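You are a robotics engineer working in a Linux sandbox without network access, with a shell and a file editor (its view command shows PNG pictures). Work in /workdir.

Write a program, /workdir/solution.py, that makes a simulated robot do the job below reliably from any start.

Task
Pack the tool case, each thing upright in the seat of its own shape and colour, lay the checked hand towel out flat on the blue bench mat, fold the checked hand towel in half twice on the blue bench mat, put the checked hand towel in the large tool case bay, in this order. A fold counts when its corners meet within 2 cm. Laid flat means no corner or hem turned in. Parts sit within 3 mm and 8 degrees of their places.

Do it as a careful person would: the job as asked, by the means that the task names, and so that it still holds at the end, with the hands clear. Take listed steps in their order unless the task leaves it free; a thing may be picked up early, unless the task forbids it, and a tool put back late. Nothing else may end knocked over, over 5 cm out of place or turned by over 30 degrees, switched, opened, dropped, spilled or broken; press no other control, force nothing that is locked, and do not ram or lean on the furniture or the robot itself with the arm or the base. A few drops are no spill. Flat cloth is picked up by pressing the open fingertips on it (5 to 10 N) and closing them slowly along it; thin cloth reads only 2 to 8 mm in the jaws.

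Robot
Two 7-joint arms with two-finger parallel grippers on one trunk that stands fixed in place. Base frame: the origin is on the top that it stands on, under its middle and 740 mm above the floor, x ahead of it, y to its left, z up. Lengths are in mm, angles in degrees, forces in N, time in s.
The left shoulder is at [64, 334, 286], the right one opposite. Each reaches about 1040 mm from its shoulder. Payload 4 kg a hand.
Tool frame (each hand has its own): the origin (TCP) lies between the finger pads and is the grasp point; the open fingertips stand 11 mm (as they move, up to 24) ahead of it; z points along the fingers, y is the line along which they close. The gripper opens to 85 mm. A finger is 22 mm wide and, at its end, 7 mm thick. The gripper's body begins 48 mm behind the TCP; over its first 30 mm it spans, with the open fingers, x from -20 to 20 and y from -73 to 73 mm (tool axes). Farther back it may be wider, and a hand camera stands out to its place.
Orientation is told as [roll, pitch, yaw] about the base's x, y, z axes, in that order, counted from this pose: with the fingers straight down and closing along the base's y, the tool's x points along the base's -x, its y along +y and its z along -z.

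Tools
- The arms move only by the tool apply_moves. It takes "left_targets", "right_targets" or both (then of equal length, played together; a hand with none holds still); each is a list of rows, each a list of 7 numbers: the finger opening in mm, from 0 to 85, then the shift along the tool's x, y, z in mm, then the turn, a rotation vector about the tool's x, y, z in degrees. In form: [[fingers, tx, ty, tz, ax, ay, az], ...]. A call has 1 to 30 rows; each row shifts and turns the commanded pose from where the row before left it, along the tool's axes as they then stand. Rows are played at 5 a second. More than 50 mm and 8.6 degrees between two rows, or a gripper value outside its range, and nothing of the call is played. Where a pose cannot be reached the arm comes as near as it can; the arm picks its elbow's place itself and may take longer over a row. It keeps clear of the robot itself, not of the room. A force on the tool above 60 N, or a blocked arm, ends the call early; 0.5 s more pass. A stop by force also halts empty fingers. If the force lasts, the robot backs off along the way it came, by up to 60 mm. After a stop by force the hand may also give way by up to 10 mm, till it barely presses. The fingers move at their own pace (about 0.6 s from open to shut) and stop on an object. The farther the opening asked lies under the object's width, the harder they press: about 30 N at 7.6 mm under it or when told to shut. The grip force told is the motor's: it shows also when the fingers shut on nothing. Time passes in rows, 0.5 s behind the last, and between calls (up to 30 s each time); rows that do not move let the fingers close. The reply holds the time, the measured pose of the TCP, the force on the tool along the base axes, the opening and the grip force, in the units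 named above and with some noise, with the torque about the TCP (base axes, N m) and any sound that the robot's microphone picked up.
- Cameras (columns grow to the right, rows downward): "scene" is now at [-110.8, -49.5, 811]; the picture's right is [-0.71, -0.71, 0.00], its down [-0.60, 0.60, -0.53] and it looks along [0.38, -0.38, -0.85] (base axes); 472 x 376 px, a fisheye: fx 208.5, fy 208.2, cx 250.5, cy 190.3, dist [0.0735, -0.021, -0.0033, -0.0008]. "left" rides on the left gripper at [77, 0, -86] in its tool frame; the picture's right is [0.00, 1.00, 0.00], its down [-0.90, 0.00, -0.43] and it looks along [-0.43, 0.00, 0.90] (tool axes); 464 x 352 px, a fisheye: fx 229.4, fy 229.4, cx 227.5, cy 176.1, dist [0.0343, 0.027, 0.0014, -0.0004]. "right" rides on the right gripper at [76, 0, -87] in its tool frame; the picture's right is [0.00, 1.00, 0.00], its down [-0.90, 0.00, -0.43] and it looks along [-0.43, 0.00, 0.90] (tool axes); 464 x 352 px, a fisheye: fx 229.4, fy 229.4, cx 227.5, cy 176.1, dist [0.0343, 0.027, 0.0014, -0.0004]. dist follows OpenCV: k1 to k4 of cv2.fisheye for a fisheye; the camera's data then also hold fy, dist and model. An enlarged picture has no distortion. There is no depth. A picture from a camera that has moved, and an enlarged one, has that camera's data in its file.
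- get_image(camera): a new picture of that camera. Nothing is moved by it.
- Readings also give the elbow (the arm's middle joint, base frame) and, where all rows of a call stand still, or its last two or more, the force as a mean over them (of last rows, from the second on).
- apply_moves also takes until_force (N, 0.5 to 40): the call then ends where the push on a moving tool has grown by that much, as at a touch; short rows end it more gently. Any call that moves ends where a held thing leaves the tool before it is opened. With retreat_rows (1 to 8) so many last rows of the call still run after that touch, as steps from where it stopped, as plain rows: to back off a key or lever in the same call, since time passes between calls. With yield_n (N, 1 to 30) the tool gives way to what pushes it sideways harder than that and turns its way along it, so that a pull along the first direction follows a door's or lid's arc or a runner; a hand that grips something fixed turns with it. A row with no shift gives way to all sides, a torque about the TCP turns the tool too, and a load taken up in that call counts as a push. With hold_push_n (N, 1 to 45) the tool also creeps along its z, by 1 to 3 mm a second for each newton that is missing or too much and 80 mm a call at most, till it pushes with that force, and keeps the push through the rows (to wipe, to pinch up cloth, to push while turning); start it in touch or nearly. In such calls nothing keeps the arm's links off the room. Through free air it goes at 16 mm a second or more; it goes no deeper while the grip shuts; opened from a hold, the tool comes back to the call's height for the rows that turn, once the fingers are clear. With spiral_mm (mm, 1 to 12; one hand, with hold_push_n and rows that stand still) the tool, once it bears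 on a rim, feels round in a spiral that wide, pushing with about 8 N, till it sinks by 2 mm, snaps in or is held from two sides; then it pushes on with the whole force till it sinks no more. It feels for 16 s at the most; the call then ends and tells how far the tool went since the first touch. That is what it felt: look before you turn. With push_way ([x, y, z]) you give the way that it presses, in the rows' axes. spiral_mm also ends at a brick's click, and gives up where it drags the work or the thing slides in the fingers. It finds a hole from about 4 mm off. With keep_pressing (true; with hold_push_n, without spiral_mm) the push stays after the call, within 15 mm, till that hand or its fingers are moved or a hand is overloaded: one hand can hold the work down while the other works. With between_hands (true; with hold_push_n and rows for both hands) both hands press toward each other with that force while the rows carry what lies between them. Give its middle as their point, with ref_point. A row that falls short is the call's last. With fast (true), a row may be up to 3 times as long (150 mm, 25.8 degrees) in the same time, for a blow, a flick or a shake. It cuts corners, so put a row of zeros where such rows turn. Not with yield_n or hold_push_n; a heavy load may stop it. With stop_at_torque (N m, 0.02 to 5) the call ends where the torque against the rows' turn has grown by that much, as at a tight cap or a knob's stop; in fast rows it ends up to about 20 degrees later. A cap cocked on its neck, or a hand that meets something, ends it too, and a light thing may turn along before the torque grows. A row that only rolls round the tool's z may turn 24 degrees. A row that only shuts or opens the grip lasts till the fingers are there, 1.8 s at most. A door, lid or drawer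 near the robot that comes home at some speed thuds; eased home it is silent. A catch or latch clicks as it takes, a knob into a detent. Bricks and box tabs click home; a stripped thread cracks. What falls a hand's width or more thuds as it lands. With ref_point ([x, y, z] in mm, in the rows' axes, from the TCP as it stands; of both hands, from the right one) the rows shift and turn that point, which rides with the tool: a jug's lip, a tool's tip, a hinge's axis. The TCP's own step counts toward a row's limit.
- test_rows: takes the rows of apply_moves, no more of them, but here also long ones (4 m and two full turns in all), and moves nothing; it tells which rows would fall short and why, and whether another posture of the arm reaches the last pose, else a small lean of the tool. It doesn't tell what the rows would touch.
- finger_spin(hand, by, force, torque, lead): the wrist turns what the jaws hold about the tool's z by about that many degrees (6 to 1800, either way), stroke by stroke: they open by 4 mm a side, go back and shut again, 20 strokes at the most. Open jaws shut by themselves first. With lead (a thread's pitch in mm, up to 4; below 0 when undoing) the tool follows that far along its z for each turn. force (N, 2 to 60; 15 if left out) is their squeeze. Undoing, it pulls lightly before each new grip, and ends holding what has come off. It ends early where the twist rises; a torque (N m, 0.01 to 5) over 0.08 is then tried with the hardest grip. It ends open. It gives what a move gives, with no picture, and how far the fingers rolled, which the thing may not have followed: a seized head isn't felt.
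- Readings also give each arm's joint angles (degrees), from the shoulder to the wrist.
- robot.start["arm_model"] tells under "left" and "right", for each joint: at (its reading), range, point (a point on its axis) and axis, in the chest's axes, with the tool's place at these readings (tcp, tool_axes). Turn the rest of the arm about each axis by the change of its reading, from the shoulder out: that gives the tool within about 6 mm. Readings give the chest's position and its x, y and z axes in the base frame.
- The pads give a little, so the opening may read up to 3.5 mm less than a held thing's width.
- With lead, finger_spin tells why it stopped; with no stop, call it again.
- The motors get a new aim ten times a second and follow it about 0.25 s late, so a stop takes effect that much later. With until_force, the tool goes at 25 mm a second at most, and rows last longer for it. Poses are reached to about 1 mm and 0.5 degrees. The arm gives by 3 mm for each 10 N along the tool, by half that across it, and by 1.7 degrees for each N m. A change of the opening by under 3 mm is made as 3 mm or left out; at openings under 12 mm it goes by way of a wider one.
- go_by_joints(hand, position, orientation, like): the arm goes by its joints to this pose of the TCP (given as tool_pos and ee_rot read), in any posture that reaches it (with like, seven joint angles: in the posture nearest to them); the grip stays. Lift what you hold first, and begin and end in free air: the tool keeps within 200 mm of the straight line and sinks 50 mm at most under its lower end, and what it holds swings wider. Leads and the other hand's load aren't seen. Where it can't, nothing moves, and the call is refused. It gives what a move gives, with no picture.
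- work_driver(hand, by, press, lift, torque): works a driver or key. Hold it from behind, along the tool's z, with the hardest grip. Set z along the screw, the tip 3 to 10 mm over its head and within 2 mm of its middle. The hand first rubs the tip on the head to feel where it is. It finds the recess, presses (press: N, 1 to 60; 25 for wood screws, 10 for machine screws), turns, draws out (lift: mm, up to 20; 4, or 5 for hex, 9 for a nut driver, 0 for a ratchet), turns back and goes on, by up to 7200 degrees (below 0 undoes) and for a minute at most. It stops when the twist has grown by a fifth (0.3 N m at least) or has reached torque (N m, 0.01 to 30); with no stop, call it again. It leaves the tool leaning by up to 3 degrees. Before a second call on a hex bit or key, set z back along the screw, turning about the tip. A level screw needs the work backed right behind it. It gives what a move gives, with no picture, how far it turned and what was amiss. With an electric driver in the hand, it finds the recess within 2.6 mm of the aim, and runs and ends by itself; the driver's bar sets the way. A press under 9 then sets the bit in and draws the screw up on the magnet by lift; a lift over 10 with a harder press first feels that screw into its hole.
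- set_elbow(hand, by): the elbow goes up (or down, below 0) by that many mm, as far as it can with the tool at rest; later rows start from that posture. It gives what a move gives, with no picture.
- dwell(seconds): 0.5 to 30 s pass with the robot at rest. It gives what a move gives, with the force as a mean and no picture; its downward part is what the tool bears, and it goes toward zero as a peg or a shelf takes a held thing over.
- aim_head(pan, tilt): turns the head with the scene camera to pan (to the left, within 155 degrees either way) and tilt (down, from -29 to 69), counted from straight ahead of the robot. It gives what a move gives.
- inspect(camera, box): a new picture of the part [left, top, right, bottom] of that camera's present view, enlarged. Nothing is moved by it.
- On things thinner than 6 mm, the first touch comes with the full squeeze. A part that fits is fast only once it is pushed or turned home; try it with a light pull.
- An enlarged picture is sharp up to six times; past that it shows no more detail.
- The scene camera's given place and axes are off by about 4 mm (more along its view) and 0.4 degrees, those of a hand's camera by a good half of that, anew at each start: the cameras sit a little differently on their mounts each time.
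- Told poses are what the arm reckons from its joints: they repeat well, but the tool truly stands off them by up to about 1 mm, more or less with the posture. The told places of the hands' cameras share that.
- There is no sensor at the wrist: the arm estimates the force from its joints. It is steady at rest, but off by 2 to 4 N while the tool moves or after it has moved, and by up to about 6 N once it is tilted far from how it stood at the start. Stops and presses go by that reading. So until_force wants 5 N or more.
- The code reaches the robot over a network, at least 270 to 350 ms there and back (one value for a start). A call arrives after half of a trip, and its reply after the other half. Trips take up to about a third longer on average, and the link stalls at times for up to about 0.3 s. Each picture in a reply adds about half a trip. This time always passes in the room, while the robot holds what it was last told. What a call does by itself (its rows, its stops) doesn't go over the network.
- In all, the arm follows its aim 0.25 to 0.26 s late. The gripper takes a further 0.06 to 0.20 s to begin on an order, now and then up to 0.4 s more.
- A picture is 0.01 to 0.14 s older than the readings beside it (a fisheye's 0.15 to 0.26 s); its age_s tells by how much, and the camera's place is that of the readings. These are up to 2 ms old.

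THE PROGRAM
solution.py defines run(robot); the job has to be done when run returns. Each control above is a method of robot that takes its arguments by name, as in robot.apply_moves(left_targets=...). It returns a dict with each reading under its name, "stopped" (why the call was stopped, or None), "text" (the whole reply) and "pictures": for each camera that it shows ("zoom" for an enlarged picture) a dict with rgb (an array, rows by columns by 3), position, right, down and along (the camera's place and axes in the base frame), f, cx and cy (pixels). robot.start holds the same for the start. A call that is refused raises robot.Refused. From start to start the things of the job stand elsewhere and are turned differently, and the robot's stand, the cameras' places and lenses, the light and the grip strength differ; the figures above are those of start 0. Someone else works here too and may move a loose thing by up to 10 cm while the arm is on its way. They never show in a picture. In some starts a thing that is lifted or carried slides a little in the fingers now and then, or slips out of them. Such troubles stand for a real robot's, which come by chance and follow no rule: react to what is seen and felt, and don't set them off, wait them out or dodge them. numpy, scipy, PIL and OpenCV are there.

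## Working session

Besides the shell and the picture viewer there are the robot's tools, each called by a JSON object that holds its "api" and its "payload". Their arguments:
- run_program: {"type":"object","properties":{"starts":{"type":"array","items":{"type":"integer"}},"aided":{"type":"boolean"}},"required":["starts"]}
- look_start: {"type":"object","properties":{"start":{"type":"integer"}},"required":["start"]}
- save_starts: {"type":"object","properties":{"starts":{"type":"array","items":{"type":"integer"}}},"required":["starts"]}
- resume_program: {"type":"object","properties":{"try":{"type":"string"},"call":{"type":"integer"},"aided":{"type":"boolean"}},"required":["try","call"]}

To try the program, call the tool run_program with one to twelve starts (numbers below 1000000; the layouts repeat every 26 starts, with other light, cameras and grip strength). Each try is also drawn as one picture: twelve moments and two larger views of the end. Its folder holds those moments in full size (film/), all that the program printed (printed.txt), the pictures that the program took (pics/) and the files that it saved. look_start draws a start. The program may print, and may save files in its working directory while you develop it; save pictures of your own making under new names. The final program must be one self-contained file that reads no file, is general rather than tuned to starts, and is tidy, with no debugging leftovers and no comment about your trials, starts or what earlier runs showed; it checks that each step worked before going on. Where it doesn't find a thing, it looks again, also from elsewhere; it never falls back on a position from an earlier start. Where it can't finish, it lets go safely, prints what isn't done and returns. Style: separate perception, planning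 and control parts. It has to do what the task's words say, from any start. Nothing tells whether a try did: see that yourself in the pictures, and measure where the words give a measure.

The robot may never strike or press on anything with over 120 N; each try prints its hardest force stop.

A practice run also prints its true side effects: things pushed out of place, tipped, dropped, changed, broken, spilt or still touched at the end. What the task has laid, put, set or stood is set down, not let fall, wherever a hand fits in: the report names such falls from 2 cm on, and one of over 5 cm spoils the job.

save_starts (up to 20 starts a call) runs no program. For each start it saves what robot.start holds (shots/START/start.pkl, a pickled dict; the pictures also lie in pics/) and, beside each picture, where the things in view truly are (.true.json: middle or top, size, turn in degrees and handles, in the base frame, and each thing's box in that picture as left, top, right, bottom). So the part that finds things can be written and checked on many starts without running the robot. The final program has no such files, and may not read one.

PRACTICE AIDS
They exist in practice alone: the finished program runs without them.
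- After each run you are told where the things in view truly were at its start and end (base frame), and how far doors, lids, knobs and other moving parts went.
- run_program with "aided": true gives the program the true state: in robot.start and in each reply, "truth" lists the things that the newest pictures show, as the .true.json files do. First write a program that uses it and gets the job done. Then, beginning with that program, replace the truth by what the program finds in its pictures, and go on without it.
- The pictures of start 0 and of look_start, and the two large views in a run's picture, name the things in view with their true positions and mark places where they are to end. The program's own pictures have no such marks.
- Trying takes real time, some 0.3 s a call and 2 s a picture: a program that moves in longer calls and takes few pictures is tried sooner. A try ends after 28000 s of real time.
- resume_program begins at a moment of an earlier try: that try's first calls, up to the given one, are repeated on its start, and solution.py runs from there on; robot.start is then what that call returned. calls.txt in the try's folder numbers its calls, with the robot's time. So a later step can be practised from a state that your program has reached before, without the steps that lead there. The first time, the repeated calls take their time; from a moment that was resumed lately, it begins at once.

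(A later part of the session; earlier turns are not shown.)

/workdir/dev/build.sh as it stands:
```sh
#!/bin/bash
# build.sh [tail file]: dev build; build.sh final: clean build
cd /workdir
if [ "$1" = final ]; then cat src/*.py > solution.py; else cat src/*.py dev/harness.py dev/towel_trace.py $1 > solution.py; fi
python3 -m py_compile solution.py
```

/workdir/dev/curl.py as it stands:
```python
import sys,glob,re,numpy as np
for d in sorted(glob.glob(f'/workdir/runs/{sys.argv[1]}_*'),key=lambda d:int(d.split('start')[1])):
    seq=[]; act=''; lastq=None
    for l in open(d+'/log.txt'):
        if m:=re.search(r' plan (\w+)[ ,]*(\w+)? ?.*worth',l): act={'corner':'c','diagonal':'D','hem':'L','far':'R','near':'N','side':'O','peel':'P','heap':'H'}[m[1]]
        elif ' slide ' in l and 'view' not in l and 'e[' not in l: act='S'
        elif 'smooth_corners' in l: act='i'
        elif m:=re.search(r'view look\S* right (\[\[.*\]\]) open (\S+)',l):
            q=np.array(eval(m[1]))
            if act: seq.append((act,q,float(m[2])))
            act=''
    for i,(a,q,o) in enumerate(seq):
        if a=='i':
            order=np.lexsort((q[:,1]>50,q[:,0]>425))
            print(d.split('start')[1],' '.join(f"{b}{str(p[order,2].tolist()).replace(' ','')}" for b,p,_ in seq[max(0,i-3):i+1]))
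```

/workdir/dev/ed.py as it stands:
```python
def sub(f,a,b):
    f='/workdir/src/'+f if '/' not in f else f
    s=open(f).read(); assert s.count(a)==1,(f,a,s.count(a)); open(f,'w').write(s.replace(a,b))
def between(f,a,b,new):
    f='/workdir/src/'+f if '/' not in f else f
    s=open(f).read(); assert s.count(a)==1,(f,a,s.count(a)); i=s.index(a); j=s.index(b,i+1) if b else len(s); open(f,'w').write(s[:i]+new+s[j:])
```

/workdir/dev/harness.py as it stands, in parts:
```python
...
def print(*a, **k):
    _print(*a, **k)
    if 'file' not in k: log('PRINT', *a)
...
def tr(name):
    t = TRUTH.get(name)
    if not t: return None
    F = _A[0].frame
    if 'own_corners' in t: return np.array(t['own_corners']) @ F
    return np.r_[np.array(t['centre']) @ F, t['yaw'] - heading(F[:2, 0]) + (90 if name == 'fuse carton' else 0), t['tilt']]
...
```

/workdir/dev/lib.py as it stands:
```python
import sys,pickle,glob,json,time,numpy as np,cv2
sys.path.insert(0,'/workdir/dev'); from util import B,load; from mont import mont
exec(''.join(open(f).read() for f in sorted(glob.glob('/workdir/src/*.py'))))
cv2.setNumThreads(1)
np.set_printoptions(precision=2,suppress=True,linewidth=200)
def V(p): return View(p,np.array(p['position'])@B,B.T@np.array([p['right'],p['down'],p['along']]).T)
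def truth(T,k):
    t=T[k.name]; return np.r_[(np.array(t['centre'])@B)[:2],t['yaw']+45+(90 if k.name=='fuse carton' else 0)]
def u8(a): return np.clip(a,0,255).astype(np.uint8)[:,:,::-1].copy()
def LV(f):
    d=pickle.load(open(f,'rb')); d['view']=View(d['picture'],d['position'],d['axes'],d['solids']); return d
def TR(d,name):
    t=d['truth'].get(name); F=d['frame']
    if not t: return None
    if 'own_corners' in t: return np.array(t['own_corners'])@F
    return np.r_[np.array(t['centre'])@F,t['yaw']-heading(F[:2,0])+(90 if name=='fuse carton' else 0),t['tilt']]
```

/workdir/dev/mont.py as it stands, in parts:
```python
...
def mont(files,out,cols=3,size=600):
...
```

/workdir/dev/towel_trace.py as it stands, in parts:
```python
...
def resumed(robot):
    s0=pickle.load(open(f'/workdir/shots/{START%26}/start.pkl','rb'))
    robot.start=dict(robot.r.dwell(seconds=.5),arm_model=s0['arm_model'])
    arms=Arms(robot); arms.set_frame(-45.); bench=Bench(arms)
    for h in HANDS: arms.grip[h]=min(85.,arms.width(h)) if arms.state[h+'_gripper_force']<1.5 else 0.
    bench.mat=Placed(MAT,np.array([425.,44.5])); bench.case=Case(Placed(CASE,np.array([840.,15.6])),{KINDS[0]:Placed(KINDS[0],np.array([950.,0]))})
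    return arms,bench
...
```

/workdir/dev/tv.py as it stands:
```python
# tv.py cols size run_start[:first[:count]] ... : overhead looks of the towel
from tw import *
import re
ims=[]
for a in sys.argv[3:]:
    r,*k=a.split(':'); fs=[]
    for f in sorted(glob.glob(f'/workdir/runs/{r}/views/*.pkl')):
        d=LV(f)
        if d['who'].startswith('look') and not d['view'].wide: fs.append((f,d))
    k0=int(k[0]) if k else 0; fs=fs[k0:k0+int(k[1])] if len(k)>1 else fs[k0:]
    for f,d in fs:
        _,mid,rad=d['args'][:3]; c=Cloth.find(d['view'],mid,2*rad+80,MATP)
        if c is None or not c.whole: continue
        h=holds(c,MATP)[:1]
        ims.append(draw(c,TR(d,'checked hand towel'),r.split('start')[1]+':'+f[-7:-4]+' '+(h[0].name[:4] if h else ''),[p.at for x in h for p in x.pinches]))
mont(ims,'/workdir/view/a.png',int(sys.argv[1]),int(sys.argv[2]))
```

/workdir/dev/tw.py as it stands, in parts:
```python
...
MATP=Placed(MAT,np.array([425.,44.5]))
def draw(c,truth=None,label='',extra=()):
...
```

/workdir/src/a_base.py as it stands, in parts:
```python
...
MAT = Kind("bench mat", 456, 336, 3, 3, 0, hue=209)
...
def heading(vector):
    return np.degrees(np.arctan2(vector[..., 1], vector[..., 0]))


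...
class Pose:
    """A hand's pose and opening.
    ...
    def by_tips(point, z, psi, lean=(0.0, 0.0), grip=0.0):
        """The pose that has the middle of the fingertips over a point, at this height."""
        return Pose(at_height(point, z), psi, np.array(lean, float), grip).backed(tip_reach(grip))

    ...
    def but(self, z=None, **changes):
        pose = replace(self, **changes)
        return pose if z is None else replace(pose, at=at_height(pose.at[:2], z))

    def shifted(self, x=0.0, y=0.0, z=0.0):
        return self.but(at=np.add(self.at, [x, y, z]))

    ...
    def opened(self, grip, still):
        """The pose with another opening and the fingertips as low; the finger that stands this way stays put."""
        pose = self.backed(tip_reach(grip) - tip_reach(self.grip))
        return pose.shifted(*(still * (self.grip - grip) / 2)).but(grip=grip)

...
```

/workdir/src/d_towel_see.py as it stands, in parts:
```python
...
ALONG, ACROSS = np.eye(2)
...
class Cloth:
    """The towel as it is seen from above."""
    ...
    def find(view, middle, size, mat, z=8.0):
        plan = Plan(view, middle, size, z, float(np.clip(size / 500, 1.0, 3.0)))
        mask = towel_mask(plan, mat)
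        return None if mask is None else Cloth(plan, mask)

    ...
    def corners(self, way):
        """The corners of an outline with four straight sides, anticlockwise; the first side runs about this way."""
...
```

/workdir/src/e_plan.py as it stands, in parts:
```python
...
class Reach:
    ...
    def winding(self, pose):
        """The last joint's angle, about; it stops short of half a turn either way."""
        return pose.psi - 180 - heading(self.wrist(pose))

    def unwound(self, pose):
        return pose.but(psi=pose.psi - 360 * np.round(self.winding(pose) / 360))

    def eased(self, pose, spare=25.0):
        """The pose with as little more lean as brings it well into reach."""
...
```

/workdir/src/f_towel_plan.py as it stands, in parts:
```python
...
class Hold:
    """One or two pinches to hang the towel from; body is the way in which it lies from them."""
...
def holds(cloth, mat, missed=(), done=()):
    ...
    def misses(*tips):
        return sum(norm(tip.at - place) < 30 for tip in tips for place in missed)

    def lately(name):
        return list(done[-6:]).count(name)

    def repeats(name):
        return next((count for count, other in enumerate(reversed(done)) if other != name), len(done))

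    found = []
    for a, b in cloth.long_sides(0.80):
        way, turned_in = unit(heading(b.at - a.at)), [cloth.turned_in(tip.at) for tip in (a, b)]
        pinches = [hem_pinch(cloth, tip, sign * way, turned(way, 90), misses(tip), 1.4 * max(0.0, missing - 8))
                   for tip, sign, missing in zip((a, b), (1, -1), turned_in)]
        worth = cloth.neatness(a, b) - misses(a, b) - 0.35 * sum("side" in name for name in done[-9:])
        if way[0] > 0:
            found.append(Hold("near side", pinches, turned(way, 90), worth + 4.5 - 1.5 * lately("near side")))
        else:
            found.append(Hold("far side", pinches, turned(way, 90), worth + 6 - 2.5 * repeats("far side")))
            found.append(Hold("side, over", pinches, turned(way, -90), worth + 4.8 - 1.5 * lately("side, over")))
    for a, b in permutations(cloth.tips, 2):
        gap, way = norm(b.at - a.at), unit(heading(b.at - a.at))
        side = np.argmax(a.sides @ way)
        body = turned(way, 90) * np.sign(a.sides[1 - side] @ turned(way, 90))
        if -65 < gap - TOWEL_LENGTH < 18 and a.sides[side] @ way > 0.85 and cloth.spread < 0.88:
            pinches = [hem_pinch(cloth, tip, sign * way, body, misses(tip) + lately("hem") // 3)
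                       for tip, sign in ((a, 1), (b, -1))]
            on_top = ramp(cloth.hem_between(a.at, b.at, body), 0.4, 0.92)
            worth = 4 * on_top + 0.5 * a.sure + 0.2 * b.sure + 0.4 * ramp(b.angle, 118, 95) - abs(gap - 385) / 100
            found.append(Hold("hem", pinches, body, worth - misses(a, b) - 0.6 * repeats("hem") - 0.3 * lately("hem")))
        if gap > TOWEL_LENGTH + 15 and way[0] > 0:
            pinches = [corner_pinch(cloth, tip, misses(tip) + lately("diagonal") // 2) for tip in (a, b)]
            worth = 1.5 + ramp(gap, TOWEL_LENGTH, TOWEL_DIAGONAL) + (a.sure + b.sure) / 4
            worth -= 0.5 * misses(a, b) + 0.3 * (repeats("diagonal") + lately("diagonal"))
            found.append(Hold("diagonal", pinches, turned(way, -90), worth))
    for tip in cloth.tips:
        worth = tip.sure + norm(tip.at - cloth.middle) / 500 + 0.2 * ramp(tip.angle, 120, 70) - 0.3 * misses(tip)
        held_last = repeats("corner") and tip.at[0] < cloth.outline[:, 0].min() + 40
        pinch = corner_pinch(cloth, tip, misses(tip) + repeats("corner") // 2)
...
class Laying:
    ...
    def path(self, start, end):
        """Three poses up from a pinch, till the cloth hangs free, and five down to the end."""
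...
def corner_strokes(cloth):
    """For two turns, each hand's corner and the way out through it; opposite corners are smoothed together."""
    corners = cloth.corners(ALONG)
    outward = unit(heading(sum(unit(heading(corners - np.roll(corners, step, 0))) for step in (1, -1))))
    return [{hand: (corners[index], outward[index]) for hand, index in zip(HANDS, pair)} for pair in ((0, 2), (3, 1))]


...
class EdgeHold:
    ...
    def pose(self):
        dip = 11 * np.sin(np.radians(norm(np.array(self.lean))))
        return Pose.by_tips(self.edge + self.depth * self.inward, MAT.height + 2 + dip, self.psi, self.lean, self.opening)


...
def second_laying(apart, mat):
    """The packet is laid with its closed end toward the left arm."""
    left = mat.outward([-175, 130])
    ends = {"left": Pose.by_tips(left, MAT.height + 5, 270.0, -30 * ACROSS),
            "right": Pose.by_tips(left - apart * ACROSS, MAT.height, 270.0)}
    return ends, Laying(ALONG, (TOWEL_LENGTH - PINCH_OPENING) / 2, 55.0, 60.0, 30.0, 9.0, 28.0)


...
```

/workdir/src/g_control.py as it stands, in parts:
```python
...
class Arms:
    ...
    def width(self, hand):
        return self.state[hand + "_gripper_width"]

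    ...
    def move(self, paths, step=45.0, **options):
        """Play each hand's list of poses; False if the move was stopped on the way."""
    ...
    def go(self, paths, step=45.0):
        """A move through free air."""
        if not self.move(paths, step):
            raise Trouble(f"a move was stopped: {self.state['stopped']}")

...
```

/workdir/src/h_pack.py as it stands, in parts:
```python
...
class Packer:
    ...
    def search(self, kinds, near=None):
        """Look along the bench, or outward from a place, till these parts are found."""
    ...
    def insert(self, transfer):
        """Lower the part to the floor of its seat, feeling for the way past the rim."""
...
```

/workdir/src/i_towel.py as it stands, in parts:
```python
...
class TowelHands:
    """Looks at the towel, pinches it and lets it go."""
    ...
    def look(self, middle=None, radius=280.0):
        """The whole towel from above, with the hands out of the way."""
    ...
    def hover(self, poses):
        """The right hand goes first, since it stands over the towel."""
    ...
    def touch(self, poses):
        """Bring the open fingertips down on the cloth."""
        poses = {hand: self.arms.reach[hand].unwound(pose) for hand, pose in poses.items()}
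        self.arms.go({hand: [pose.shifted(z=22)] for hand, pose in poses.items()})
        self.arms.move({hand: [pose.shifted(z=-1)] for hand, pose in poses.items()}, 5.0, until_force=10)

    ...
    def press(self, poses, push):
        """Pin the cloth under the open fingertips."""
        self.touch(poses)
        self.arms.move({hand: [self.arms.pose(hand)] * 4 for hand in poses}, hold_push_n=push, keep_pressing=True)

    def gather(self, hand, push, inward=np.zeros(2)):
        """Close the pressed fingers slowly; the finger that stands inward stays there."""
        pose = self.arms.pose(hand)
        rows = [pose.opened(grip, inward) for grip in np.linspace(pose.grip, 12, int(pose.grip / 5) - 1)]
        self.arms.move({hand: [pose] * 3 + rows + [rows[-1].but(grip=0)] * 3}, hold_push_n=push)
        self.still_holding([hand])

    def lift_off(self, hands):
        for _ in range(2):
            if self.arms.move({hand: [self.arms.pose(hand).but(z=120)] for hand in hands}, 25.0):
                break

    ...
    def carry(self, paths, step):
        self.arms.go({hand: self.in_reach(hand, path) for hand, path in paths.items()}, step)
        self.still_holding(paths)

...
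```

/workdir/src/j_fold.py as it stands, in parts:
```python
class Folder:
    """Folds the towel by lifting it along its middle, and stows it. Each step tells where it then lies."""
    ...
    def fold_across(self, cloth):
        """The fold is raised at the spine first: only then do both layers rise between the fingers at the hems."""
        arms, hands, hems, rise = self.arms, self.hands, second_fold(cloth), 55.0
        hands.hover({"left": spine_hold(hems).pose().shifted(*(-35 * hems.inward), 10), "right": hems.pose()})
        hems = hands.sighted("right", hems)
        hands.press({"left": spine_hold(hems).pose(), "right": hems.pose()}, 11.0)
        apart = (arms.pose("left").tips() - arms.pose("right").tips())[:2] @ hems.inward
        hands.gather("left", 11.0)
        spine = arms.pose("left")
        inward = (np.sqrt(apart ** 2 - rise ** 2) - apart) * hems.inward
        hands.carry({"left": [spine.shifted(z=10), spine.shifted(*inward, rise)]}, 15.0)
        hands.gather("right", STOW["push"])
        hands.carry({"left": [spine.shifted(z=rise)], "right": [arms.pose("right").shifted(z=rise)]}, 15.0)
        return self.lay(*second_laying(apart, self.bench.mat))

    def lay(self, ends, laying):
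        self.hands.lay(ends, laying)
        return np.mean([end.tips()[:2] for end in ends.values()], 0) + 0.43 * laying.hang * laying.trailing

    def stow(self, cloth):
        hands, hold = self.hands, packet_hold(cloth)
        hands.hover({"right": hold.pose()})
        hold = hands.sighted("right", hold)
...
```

```bash
cd /workdir/dev; python3 tv.py 4 330 113_start5:3:12
```

```text
(no output)
```

View /workdir/view/a.png

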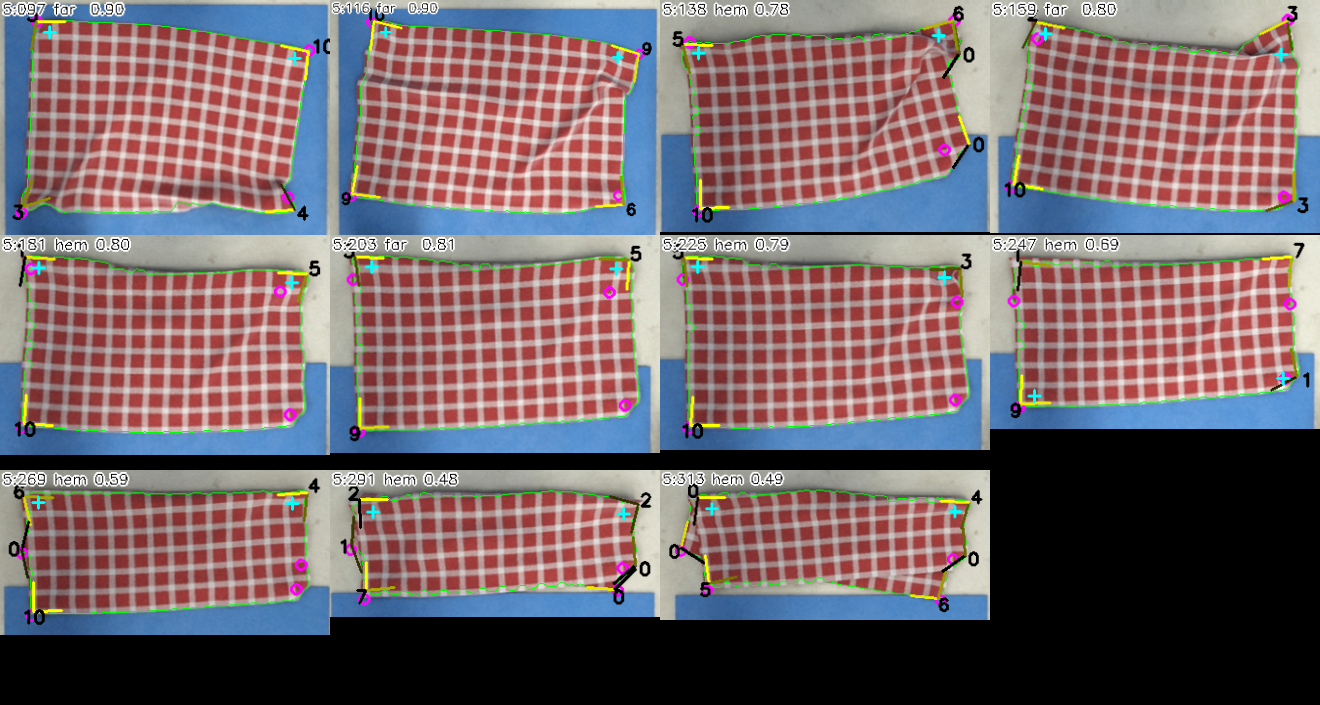

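```bash
cd /workdir; cat > /tmp/e.py <<'E'
import sys; sys.path.insert(0,'/workdir/dev')
from ed import *
F='/workdir/src/f_towel_plan.py'
sub(F,'''    def lately(name):
        return list(done[-6:]).count(name)

    def repeats(name):
        return next((count for count, other in enumerate(reversed(done)) if other != name), len(done))
''','''    def lately(word):
        return sum(word in name for name in done[-6:])

    def repeats(word):
        return next((count for count, name in enumerate(reversed(done)) if word not in name), len(done))
''')
sub(F,'''worth + 6 - 2.5 * repeats("far side")))''','''
                              worth + 6 - 2.5 * repeats("far side") - 1.5 * max(0, repeats("far") - 1)))''')
sub(F,'''            found.append(Hold("hem", pinches, body, worth - misses(a, b) - 0.6 * repeats("hem") - 0.3 * lately("hem")))
''','''            edge = "near" if body[1] > 0 else "far"
            worth -= misses(a, b) + 0.4 * repeats("hem") + 0.3 * lately("hem") + 1.8 * repeats(edge)
            found.append(Hold(edge + " hem", pinches, body, worth))
''')
between('/workdir/src/j_fold.py','''        hands.gather("left", 11.0)''','''    def lay(self''','''        hands.gather("left", 11.0)
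        spine, start = arms.pose("left"), arms.pose("right")
        inward = (np.sqrt(apart ** 2 - rise ** 2) - apart) * hems.inward
        hands.carry({"left": [spine.shifted(z=10), spine.shifted(*inward, rise)]}, 15.0)
        for _ in range(3):
            hands.gather("right", 24.0)
            hands.carry({"left": [spine.shifted(z=rise)], "right": [arms.pose("right").shifted(z=rise)]}, 15.0)
            if arms.width("right") > 3.0:
                break
            arms.move({"left": [spine.shifted(*inward, rise)] * 2,
                       "right": [start.shifted(z=24).but(grip=0), start.shifted(z=18)]}, 15.0)
            hands.press({"right": start}, 11.0)
        return self.lay(*second_laying(apart, self.bench.mat))

''')
sub('/workdir/dev/seq.py',"x","x") if 0 else 0
E
python3 /tmp/e.py; cat dev/seq.py; cat > dev/t_iron.py <<'E'
def zs(tag): 
    t=tr('checked hand towel'); t=t[np.lexsort((t[:,1]>50,t[:,0]>425))]; print(tag,str(np.round(t).astype(int).tolist()).replace(' ',''),TRUTH['checked hand towel']['top_z'])
def dev(robot):
    arms,bench=resumed(robot); H=TowelHands(bench); F=Folder(H)
    c=H.look(np.array([425.,50]),280); zs('flat')
    for k,strokes in enumerate(corner_strokes(c)):
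        poses={}
        for h,(q,o) in strokes.items():
            R=arms.reach[h]; poses[h]=R.eased(min([R.unwound(Pose.by_tips(q-42*o,MAT.height+2,heading(o)+s,grip=12.)) for s in(90,270)],key=lambda p:abs(R.winding(p))),8.)
        H.hover(poses); H.touch(poses)
        low={'left':(22,28)[k],'right':(14,20)[k]}
        for a,b,n in((12,40,7),(40,'l',6),('l',56,8)):
            arms.move({h:[arms.pose(h).opened(g,-o) for g in np.linspace(low[h] if a=='l' else a,low[h] if b=='l' else b,n)] for h,(_,o) in strokes.items()},hold_push_n=11); zs(f' {b} {arms.width("left")} {arms.width("right")}')
        H.lift_off(strokes); zs('done')
    c=H.look(np.array([425.,50]),280)
E
dev/build.sh dev/t_iron.py && echo built
```

```text
import sys,glob,re
for d in sorted(glob.glob(f'/workdir/runs/{sys.argv[1]}_*'),key=lambda d:int(d.split('start')[1])):
    o=[]
    for l in open(d+'/log.txt'):
        if m:=re.search(r'look spread (\S+) flat (\w+)',l): o.append(m[1][1:]+('F' if m[2]=='True' else ''))
        elif m:=re.search(r'  plan (\w)',l): o.append({'c':'c','d':'D','l':'L','h':'L','n':'N','f':'R','p':'P','s':'O'}.get(m[1],m[1]))
        elif m:=re.search(r'CORNERS step(\d) (\w)\w+ sides (\[.*?\]).*gap3 (\d+) gap2 (\d+)',l): o.append(f"<{m[1]}{'+' if m[2]=='T' else '-'}"+(f" {m[4]}/{m[5]}>" if m[1]>'1' else '>'))
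        elif '  slide' in l: o.append('S')
        elif 'Error' in l or 'PRINT the' in l: o.append('!!'+l.strip()[-60:])
        elif 'PRINT towel' in l: o.append('!'+l.split(': ')[-1].strip()[:14].replace(' ','_'))
    print(d.split('start')[1]+':',' '.join(o))
built
```

```bash
cd /workdir; python3 - <<'E'
import sys; sys.path.insert(0,'/workdir/dev')
from ed import *
sub('/workdir/dev/seq.py',"""re.search(r'  plan (\\w)',l): o.append({'c':'c','d':'D','l':'L','h':'L','n':'N','f':'R','p':'P','s':'O'}.get(m[1],m[1]))""","""re.search(r'  plan (.*) worth',l): o.append({'corner':'c','diagonal':'D','hem':'L','far hem':'L','near hem':'l','near side':'N','far side':'R','peel':'P','side, over':'O','heap':'H'}[m[1]])""")
sub('/workdir/dev/curl.py',"""re.search(r' plan (\\w+)[ ,]*(\\w+)? ?.*worth',l): act={'corner':'c','diagonal':'D','hem':'L','far':'R','near':'N','side':'O','peel':'P','heap':'H'}[m[1]]""","""re.search(r'  plan (.*) worth',l): act={'corner':'c','diagonal':'D','hem':'L','far hem':'L','near hem':'l','near side':'N','far side':'R','peel':'P','side, over':'O','heap':'H'}[m[1]]""")
E
```

```text
(no output)
```

{"api": "resume_program", "payload": {"try": "111_start0", "call": 153, "aided": true}}

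```text
start 0: the program ran to its end; ended at 346 s after 31 calls; force stops 0; side effects: none; picture: runs/114_start0/film.png
truly, at the start (base frame, mm): solder reel middle [179.0, -442.0, 15.0], turned -141.0 degrees; signal finder middle [254.0, -512.0, 17.0], turned 32.0 degrees; flux tin middle [318.0, -644.0, 11.0], turned -67.0 degrees; aerial splitter middle [394.0, -606.0, 14.0], turned -60.0 degrees; fuse carton middle [450.0, -668.0, 12.0], turned -24.0 degrees; tape roll middle [467.0, -747.0, 10.0], turned -41.0 degrees; meter battery middle [501.0, -810.0, 9.0], turned -27.0 degrees; power adaptor middle [587.0, -825.0, 23.0], turned 40.0 degrees; checked hand towel middle [729.0, -229.0, 20.0], its own corners [[720.0, -305.0, 1.0], [607.0, -207.0, 2.0], [681.0, -145.0, 23.0], [842.0, -226.0, 1.0]], 26% lying open; blue bench mat top [332.0, -269.0, 3.0], turned -45.0 degrees; large tool case bay top [552.0, -530.0, 5.0], turned -45.0 degrees
truly, at the end (base frame, mm): solder reel middle [179.0, -442.0, 15.0], turned -141.0 degrees; signal finder middle [254.0, -512.0, 17.0], turned 32.0 degrees; flux tin middle [318.0, -644.0, 11.0], turned -67.0 degrees; aerial splitter middle [394.0, -606.0, 14.0], turned -60.0 degrees; fuse carton middle [450.0, -668.0, 12.0], turned -24.0 degrees; tape roll middle [467.0, -747.0, 10.0], turned -41.0 degrees; meter battery middle [501.0, -810.0, 9.0], turned -27.0 degrees; power adaptor middle [587.0, -825.0, 23.0], turned 40.0 degrees; checked hand towel middle [313.0, -263.0, 5.0], its own corners [[272.0, -35.0, 8.0], [74.0, -221.0, 16.0], [362.0, -491.0, 11.0], [552.0, -300.0, 8.0]], 96% lying open; blue bench mat top [332.0, -269.0, 3.0], turned -45.0 degrees; large tool case bay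 top [552.0, -530.0, 5.0], turned -45.0 degrees
flat [[223,-83,18],[221,185,13],[619,-81,19],[619,177,20]] 20.0
 40 41.5 41.2 [[223,-91,18],[223,184,8],[619,-83,14],[624,190,5]] 18.0
 l 21.5 13.5 [[224,-88,16],[224,182,12],[618,-81,15],[610,175,5]] 16.0
 56 60.8 57.5 [[210,-103,12],[218,169,11],[603,-87,17],[614,184,8]] 17.0
done [[204,-107,17],[215,164,12],[601,-88,16],[602,178,9]] 17.0
 40 41.2 41.2 [[209,-104,16],[216,168,4],[605,-99,3],[602,178,8]] 16.0
 l 27.5 19.5 [[209,-104,16],[220,168,4],[592,-83,3],[602,178,8]] 16.0
 56 57.5 57.5 [[209,-104,16],[218,168,9],[603,-90,11],[602,178,8]] 16.0
done [[209,-104,16],[217,168,8],[603,-91,11],[602,178,8]] 16.0
```

```bash
cd /workdir; grep -h "touch<\|dev\|^\[.*\] <module>\|\]  *l \[" runs/114_start0/log.txt | sed 's/j\[[^]]*\]//g; s/e\[[^]]*\]//g' | cut -c1-260 | head -12; cd dev; cat > /tmp/v.py <<'E'
import sys; sys.path.insert(0,'/workdir/dev')
from tw import *
fs=[f for f in sorted(glob.glob('/workdir/runs/114_start0/views/*.pkl')) if LV(f)['who'].startswith('look') and not LV(f)['view'].wide]
ims=[]
for f in fs:
    d=LV(f); _,mid,rad=d['args'][:3]; c=Cloth.find(d['view'],mid,2*rad+80,MATP); c.tips=[]; print(c.corners(ALONG).round()); ims.append(draw(c,TR(d,'checked hand towel'),f[-8:-4]))
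mont(ims,'/workdir/view/a.png',2,620)
E
python3 /tmp/v.py
```

```text
[305|13|c10] touch<<module> l [256.5 -55.4  51.1 134.7   0.1  -0.1  12. ]  w10.8 gf0.0 F[-1.1  1.3  1. ]  el42 r [585.5 157.5  52.3 314.4   0.1   0.1  12. ]  w12.5 gf0.0 F[-1.1  0.6  1.8]  el-21 
[307|16|c11] touch<<module> l [257.2 -54.7  28.8 134.7   0.1  -0.1  12. ]  w10.8 gf0.2 F[-1.3 -0.1  1.6]  el38 r [586.3 156.4  29.1 314.4   0.1   0.1  12. ]  w12.5 gf0.0 F[0.4 1.  2.9]  el-12 
[310|23|c12] <module><_run_code l [252.4 -61.7  25.7 134.6   0.7  -0.3  40. ]  w41.5 gf0.9 F[ 1.3  4.4 12. ]  el33 r [596.7 166.7  26.5 314.4   0.    0.   40. ]  w41.2 gf1.1 F[-0.6 -0.4  9.5]  el-6 
[312|27|c13] <module><_run_code l [253.6 -61.4  28.4 134.5  -0.1  -0.4  22. ]  w21.5 gf0.8 F[-2.1 -1.6  9.9]  el36 r [589.6 160.1  28.6 314.4   0.4   0.3  14. ]  w13.5 gf0.6 F[2.2 4.2 9.2]  el-10 
[315|34|c14] <module><_run_code l [244.7 -66.5  20.4 135.2   0.4  -1.5  56. ]  w60.8 gf5.6 F[0.4 7.  8.4]  el35 r [600.7 171.2  23.  314.3  -0.4  -0.6  56. ]  w57.5 gf4.2 F[-1.2 -1.2 10.9]  el-1 
[325|50|c19] touch<<module> l [259.6 159.5  51.1 224.6  -0.6   0.   12. ]  w12.5 gf0.1 F[-0.6  0.3  0. ]  el89 r [583.6 -56.5  49.9 224.7  -0.   -0.1  12. ]  w11.5 gf0.1 F[0.3 0.4 0.1]  el-95  stops so far: 2
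[328|55|c20] touch<<module> l [259.6 159.5  28.6 224.    0.1  -0.1  12. ]  w12.5 gf0.0 F[-0.8 -1.2  3.1]  el88 r [584.2 -56.   28.9 224.7   0.1  -0.1  12. ]  w11.5 gf0.1 F[-1.1  2.   3.4]  el-89  stops so far: 2
[330|60|c21] <module><_run_code l [252.4 167.7  26.  224.    0.8  -0.4  40. ]  w41.2 gf2.4 F[-0.8 -1.5 10.3]  el97 r [594.5 -65.7  26.8 224.6   0.1   0.3  40. ]  w41.2 gf1.2 F[-0.3  0.4 10.5]  el-98  stops so far: 2
[332|64|c22] <module><_run_code l [256.  164.1  27.7 224.1   1.2  -0.8  28. ]  w27.5 gf0.8 F[-1.9 -0.6 10.9]  el97 r [588.5 -59.1  28.7 224.8   0.1   0.2  20. ]  w19.5 gf1.0 F[ 0.8 -0.1  9.7]  el-93  stops so far: 2
[335|69|c23] <module><_run_code l [247.2 173.7  23.1 224.    1.   -0.4  56. ]  w57.5 gf2.8 F[ 0.1 -1.2  9.6]  el100 r [599.2 -70.1  23.5 224.7  -0.2   0.5  56. ]  w57.5 gf4.0 F[-1.3  3.7  9.1]  el-103  stops so far: 2
[[227. -85.]
 [613. -86.]
 [616. 186.]
 [230. 190.]]
[[ 213. -104.]
 [ 594.  -90.]
 [ 602.  174.]
 [ 221.  164.]]
```

View /workdir/view/a.png

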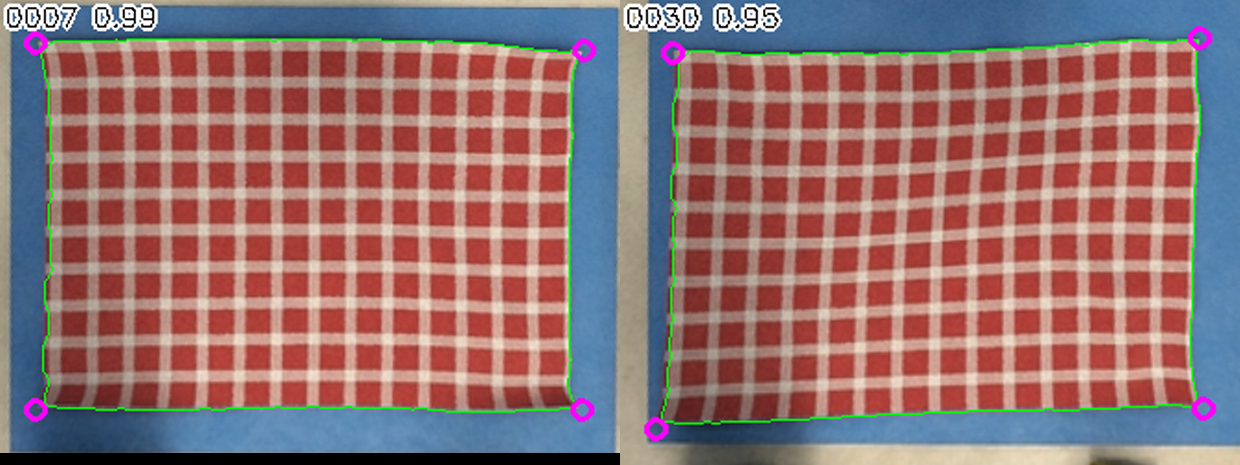

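```bash
cd /workdir; cat > dev/t_iron.py <<'E'
def zs(tag): 
    t=tr('checked hand towel'); t=t[np.lexsort((t[:,1]>50,t[:,0]>425))]; print(tag,str(np.round(t).astype(int).tolist()).replace(' ',''),TRUTH['checked hand towel']['top_z'])
def dev(robot):
    arms,bench=resumed(robot); H=TowelHands(bench); F=Folder(H)
    c=H.look(np.array([425.,50]),280); zs('flat')
    for k,strokes in enumerate(corner_strokes(c)*2):
        poses={}
        for h,(q,o) in strokes.items():
            R=arms.reach[h]; s=np.sign(o)
            if k<2: ps=[Pose.by_tips(q-5*s,MAT.height+2,p,grip=8.) for p in(90,270)]
            else: ps=[Pose.by_tips(q-s*[33,2],MAT.height+2,p,grip=50.) for p in(90,270)]
            poses[h]=R.eased(min([R.unwound(p) for p in ps],key=lambda p:abs(R.winding(p))),8.)
        H.hover(poses)
        arms.go({h:[p.shifted(*(-7*strokes[h][1]),28)] for h,p in poses.items()})
        arms.move({h:[p.shifted(*(-2*strokes[h][1]),10),p.shifted(z=-1)] for h,p in poses.items()},5.,until_force=10)
        arms.move({h:[arms.pose(h)]*5 for h in poses},hold_push_n=12); zs(' pressed')
        if k==2: arms.state=robot.dwell(seconds=10)
        H.lift_off(strokes); zs('done')
    c=H.look(np.array([425.,50]),280)
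E
dev/build.sh dev/t_iron.py && echo built
```

```text
built
```

{"api": "resume_program", "payload": {"try": "111_start0", "call": 153, "aided": true}}

```text
start 0: the program ran to its end; ended at 368 s after 41 calls; force stops 0; side effects: none; picture: runs/115_start0/film.png
truly, at the start (base frame, mm): solder reel middle [179.0, -442.0, 15.0], turned -141.0 degrees; signal finder middle [254.0, -512.0, 17.0], turned 32.0 degrees; flux tin middle [318.0, -644.0, 11.0], turned -67.0 degrees; aerial splitter middle [394.0, -606.0, 14.0], turned -60.0 degrees; fuse carton middle [450.0, -668.0, 12.0], turned -24.0 degrees; tape roll middle [467.0, -747.0, 10.0], turned -41.0 degrees; meter battery middle [501.0, -810.0, 9.0], turned -27.0 degrees; power adaptor middle [587.0, -825.0, 23.0], turned 40.0 degrees; checked hand towel middle [729.0, -229.0, 20.0], its own corners [[720.0, -305.0, 1.0], [607.0, -207.0, 2.0], [681.0, -145.0, 23.0], [842.0, -226.0, 1.0]], 26% lying open; blue bench mat top [332.0, -269.0, 3.0], turned -45.0 degrees; large tool case bay top [552.0, -530.0, 5.0], turned -45.0 degrees
truly, at the end (base frame, mm): solder reel middle [179.0, -442.0, 15.0], turned -141.0 degrees; signal finder middle [254.0, -512.0, 17.0], turned 32.0 degrees; flux tin middle [318.0, -644.0, 11.0], turned -67.0 degrees; aerial splitter middle [394.0, -606.0, 14.0], turned -60.0 degrees; fuse carton middle [450.0, -668.0, 12.0], turned -24.0 degrees; tape roll middle [467.0, -747.0, 10.0], turned -41.0 degrees; meter battery middle [501.0, -810.0, 9.0], turned -27.0 degrees; power adaptor middle [587.0, -825.0, 23.0], turned 40.0 degrees; checked hand towel middle [332.0, -262.0, 5.0], its own corners [[288.0, -24.0, 9.0], [99.0, -216.0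, 18.0], [377.0, -499.0, 13.0], [563.0, -312.0, 20.0]], 100% lying open; blue bench mat top [332.0, -269.0, 3.0], turned -45.0 degrees; large tool case bay top [552.0, -530.0, 5.0], turned -45.0 degrees
flat [[223,-83,18],[221,185,13],[619,-81,19],[619,177,20]] 20.0
 pressed [[223,-83,18],[221,185,13],[619,-81,19],[619,177,20]] 20.0
done [[223,-83,18],[221,185,13],[619,-81,19],[619,177,20]] 20.0
 pressed [[223,-83,18],[221,188,3],[619,-88,3],[619,177,20]] 20.0
done [[223,-83,18],[221,187,9],[619,-85,14],[619,177,20]] 20.0
 pressed [[223,-83,18],[221,187,9],[619,-85,14],[619,177,20]] 20.0
done [[223,-83,18],[221,187,9],[619,-85,14],[619,177,20]] 20.0
 pressed [[223,-83,18],[221,187,3],[620,-88,3],[619,177,20]] 20.0
done [[223,-83,18],[221,187,9],[619,-86,13],[619,177,20]] 20.0
```

```bash
cd /workdir; grep -h "<module>\|PRINT" runs/115_start0/log.txt | sed 's/j\[[^]]*\]//g; s/e\[[^]]*\]//g; s/<module>//; s/_run_code//' | cut -c1-240 | sed -n '4,22p'
```

```text
[304|13|c9] hover< l [218.6 -42.8 139.5  98.7   0.2   0.    8. ]  w10.0 gf0.1 F[-0.   0.1 -1.7]  el85  left hand out of reach, approached as far as the arm can: row 11 (row 11: the arm would meet the other arm; short by 6.0 mm and 1.0 degre
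[306|15|c10] < l [218.5 -43.6 136.7  98.7   0.2   0.    8. ]  w8.0 gf0.0 F[-0.8  0.9  1.1]  el83 r [608.6 178.   88.1 269.7  -0.   -0.1   8. ]  w8.8 gf0.0 F[ 0.1  1.3 -0.3]  el-18  left hand out of reach, approached as far as the arm can: r
[307|16|c11] < l [218.5 -43.7 136.9  98.7   0.2   0.    8. ]  w8.0 gf0.0 F[-0.8  0.9  1.1]  el83 r [608.8 178.2  85.6 269.7  -0.   -0.1   8. ]  w8.8 gf0.1 F[1.1 0.7 1.7]  el-17  left hand out of reach, approached as far as the arm can: row 
[309|18|c12] < l [218.4 -43.3 116.   98.7   0.1   0.1   8. ]  w8.0 gf0.0 F[-2.  -0.3  1.1]  el79 r [609.5 178.7  65.5 269.7  -0.   -0.1   8. ]  w8.8 gf0.1 F[-0.6  1.3  1.9]  el-8 
[309|18|c12] PRINT  pressed [[223,-83,18],[221,185,13],[619,-81,19],[619,177,20]] 20.0
[311|19|c13] lift_off< l [218.8 -43.6 120.1  98.7   0.2   0.    8. ]  w8.0 gf0.1 F[-1.8  0.6 -0.6]  el80 r [608.9 178.8 120.7 270.2   0.1   0.    8. ]  w8.8 gf0.1 F[-0.9  2.6 -0.2]  el-29 
[311|19|c13] PRINT done [[223,-83,18],[221,185,13],[619,-81,19],[619,177,20]] 20.0
[313|20|c14] hover< r [607.3 -81.9 118.6 269.7   0.1   0.4   8. ]  w8.8 gf0.1 F[1.1 1.3 0. ]  el-174 
[315|22|c15] hover< l [234.5 184.6 119.7  90.    0.    0.    8. ]  w8.0 gf0.1 F[ 0.1  1.1 -1.3]  el201 
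[316|22|c16] < l [238.6 179.7  56.9  90.   -0.1   0.2   8. ]  w8.0 gf0.0 F[-0.6 -1.1 -0.8]  el187 r [603.4 -76.3  57.2 269.8  -0.   -0.3   8. ]  w8.8 gf0.0 F[-1.1  2.2  0.7]  el-149 
[318|26|c17] < l [234.2 184.6  29.   90.   -0.    0.1   8. ]  w8.0 gf0.1 F[ 0.7 -0.1  3.2]  el189 r [608.7 -80.8  29.  270.3  -0.    0.2   8. ]  w8.8 gf0.3 F[-2.   1.8  3.4]  el-146 
[320|29|c18] < l [234.4 184.5  28.7  90.   -0.    0.1   8. ]  w8.0 gf0.3 F[-2.5  0.8 12.5]  el189 r [608.7 -80.7  28.8 270.3  -0.    0.2   8. ]  w8.8 gf0.0 F[-4.7  0.8 12.5]  el-146 
[320|29|c18] PRINT  pressed [[223,-83,18],[221,188,3],[619,-88,3],[619,177,20]] 20.0
[322|31|c19] lift_off< l [234.1 185.1 115.6  90.   -0.    0.1   8. ]  w8.0 gf0.0 F[ 0.8 -0.4 -0.3]  el203 r [608.3 -81.  115.5 270.2   0.1   0.2   8. ]  w8.8 gf0.2 F[-0.6  1.5  1.3]  el-174 
[322|31|c19] PRINT done [[223,-83,18],[221,187,9],[619,-85,14],[619,177,20]] 20.0
[325|33|c20] hover< r [583.6 183.5 116.  269.9  -0.2  -0.1  50. ]  w50.0 gf0.1 F[-1.4  1.8 -0.7]  el-26 
[328|36|c22] hover< l [256.1 -37.5 115.3  89.7  -0.2  -0.1  50. ]  w50.5 gf0.1 F[-1.7 -0.  -1.1]  el66  left hand out of reach, approached as far as the arm can: row 6 (row 6: the arm would meet the other arm; short by 45.0 mm and 0.0 degre
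[330|37|c23] < l [256.3 -36.9 115.4  89.8  -0.1  -0.1  50. ]  w50.5 gf0.1 F[-1.7 -0.1 -1.1]  el67 r [580.1 182.9  84.5 269.9  -0.2  -0.1  50. ]  w50.0 gf0.0 F[0.6 0.1 0. ]  el-14  left hand out of reach, approached as far as the arm can: ro
[331|39|c24] < l [256.3 -36.9 115.5  89.8  -0.1  -0.1  50. ]  w50.5 gf0.0 F[-1.7 -0.1 -1.1]  el67 r [580.  182.6  82.1 269.9  -0.2  -0.2  50. ]  w50.0 gf0.1 F[-1.6  0.3  1.8]  el-13  left hand out of reach, approached as far as the arm can:
```

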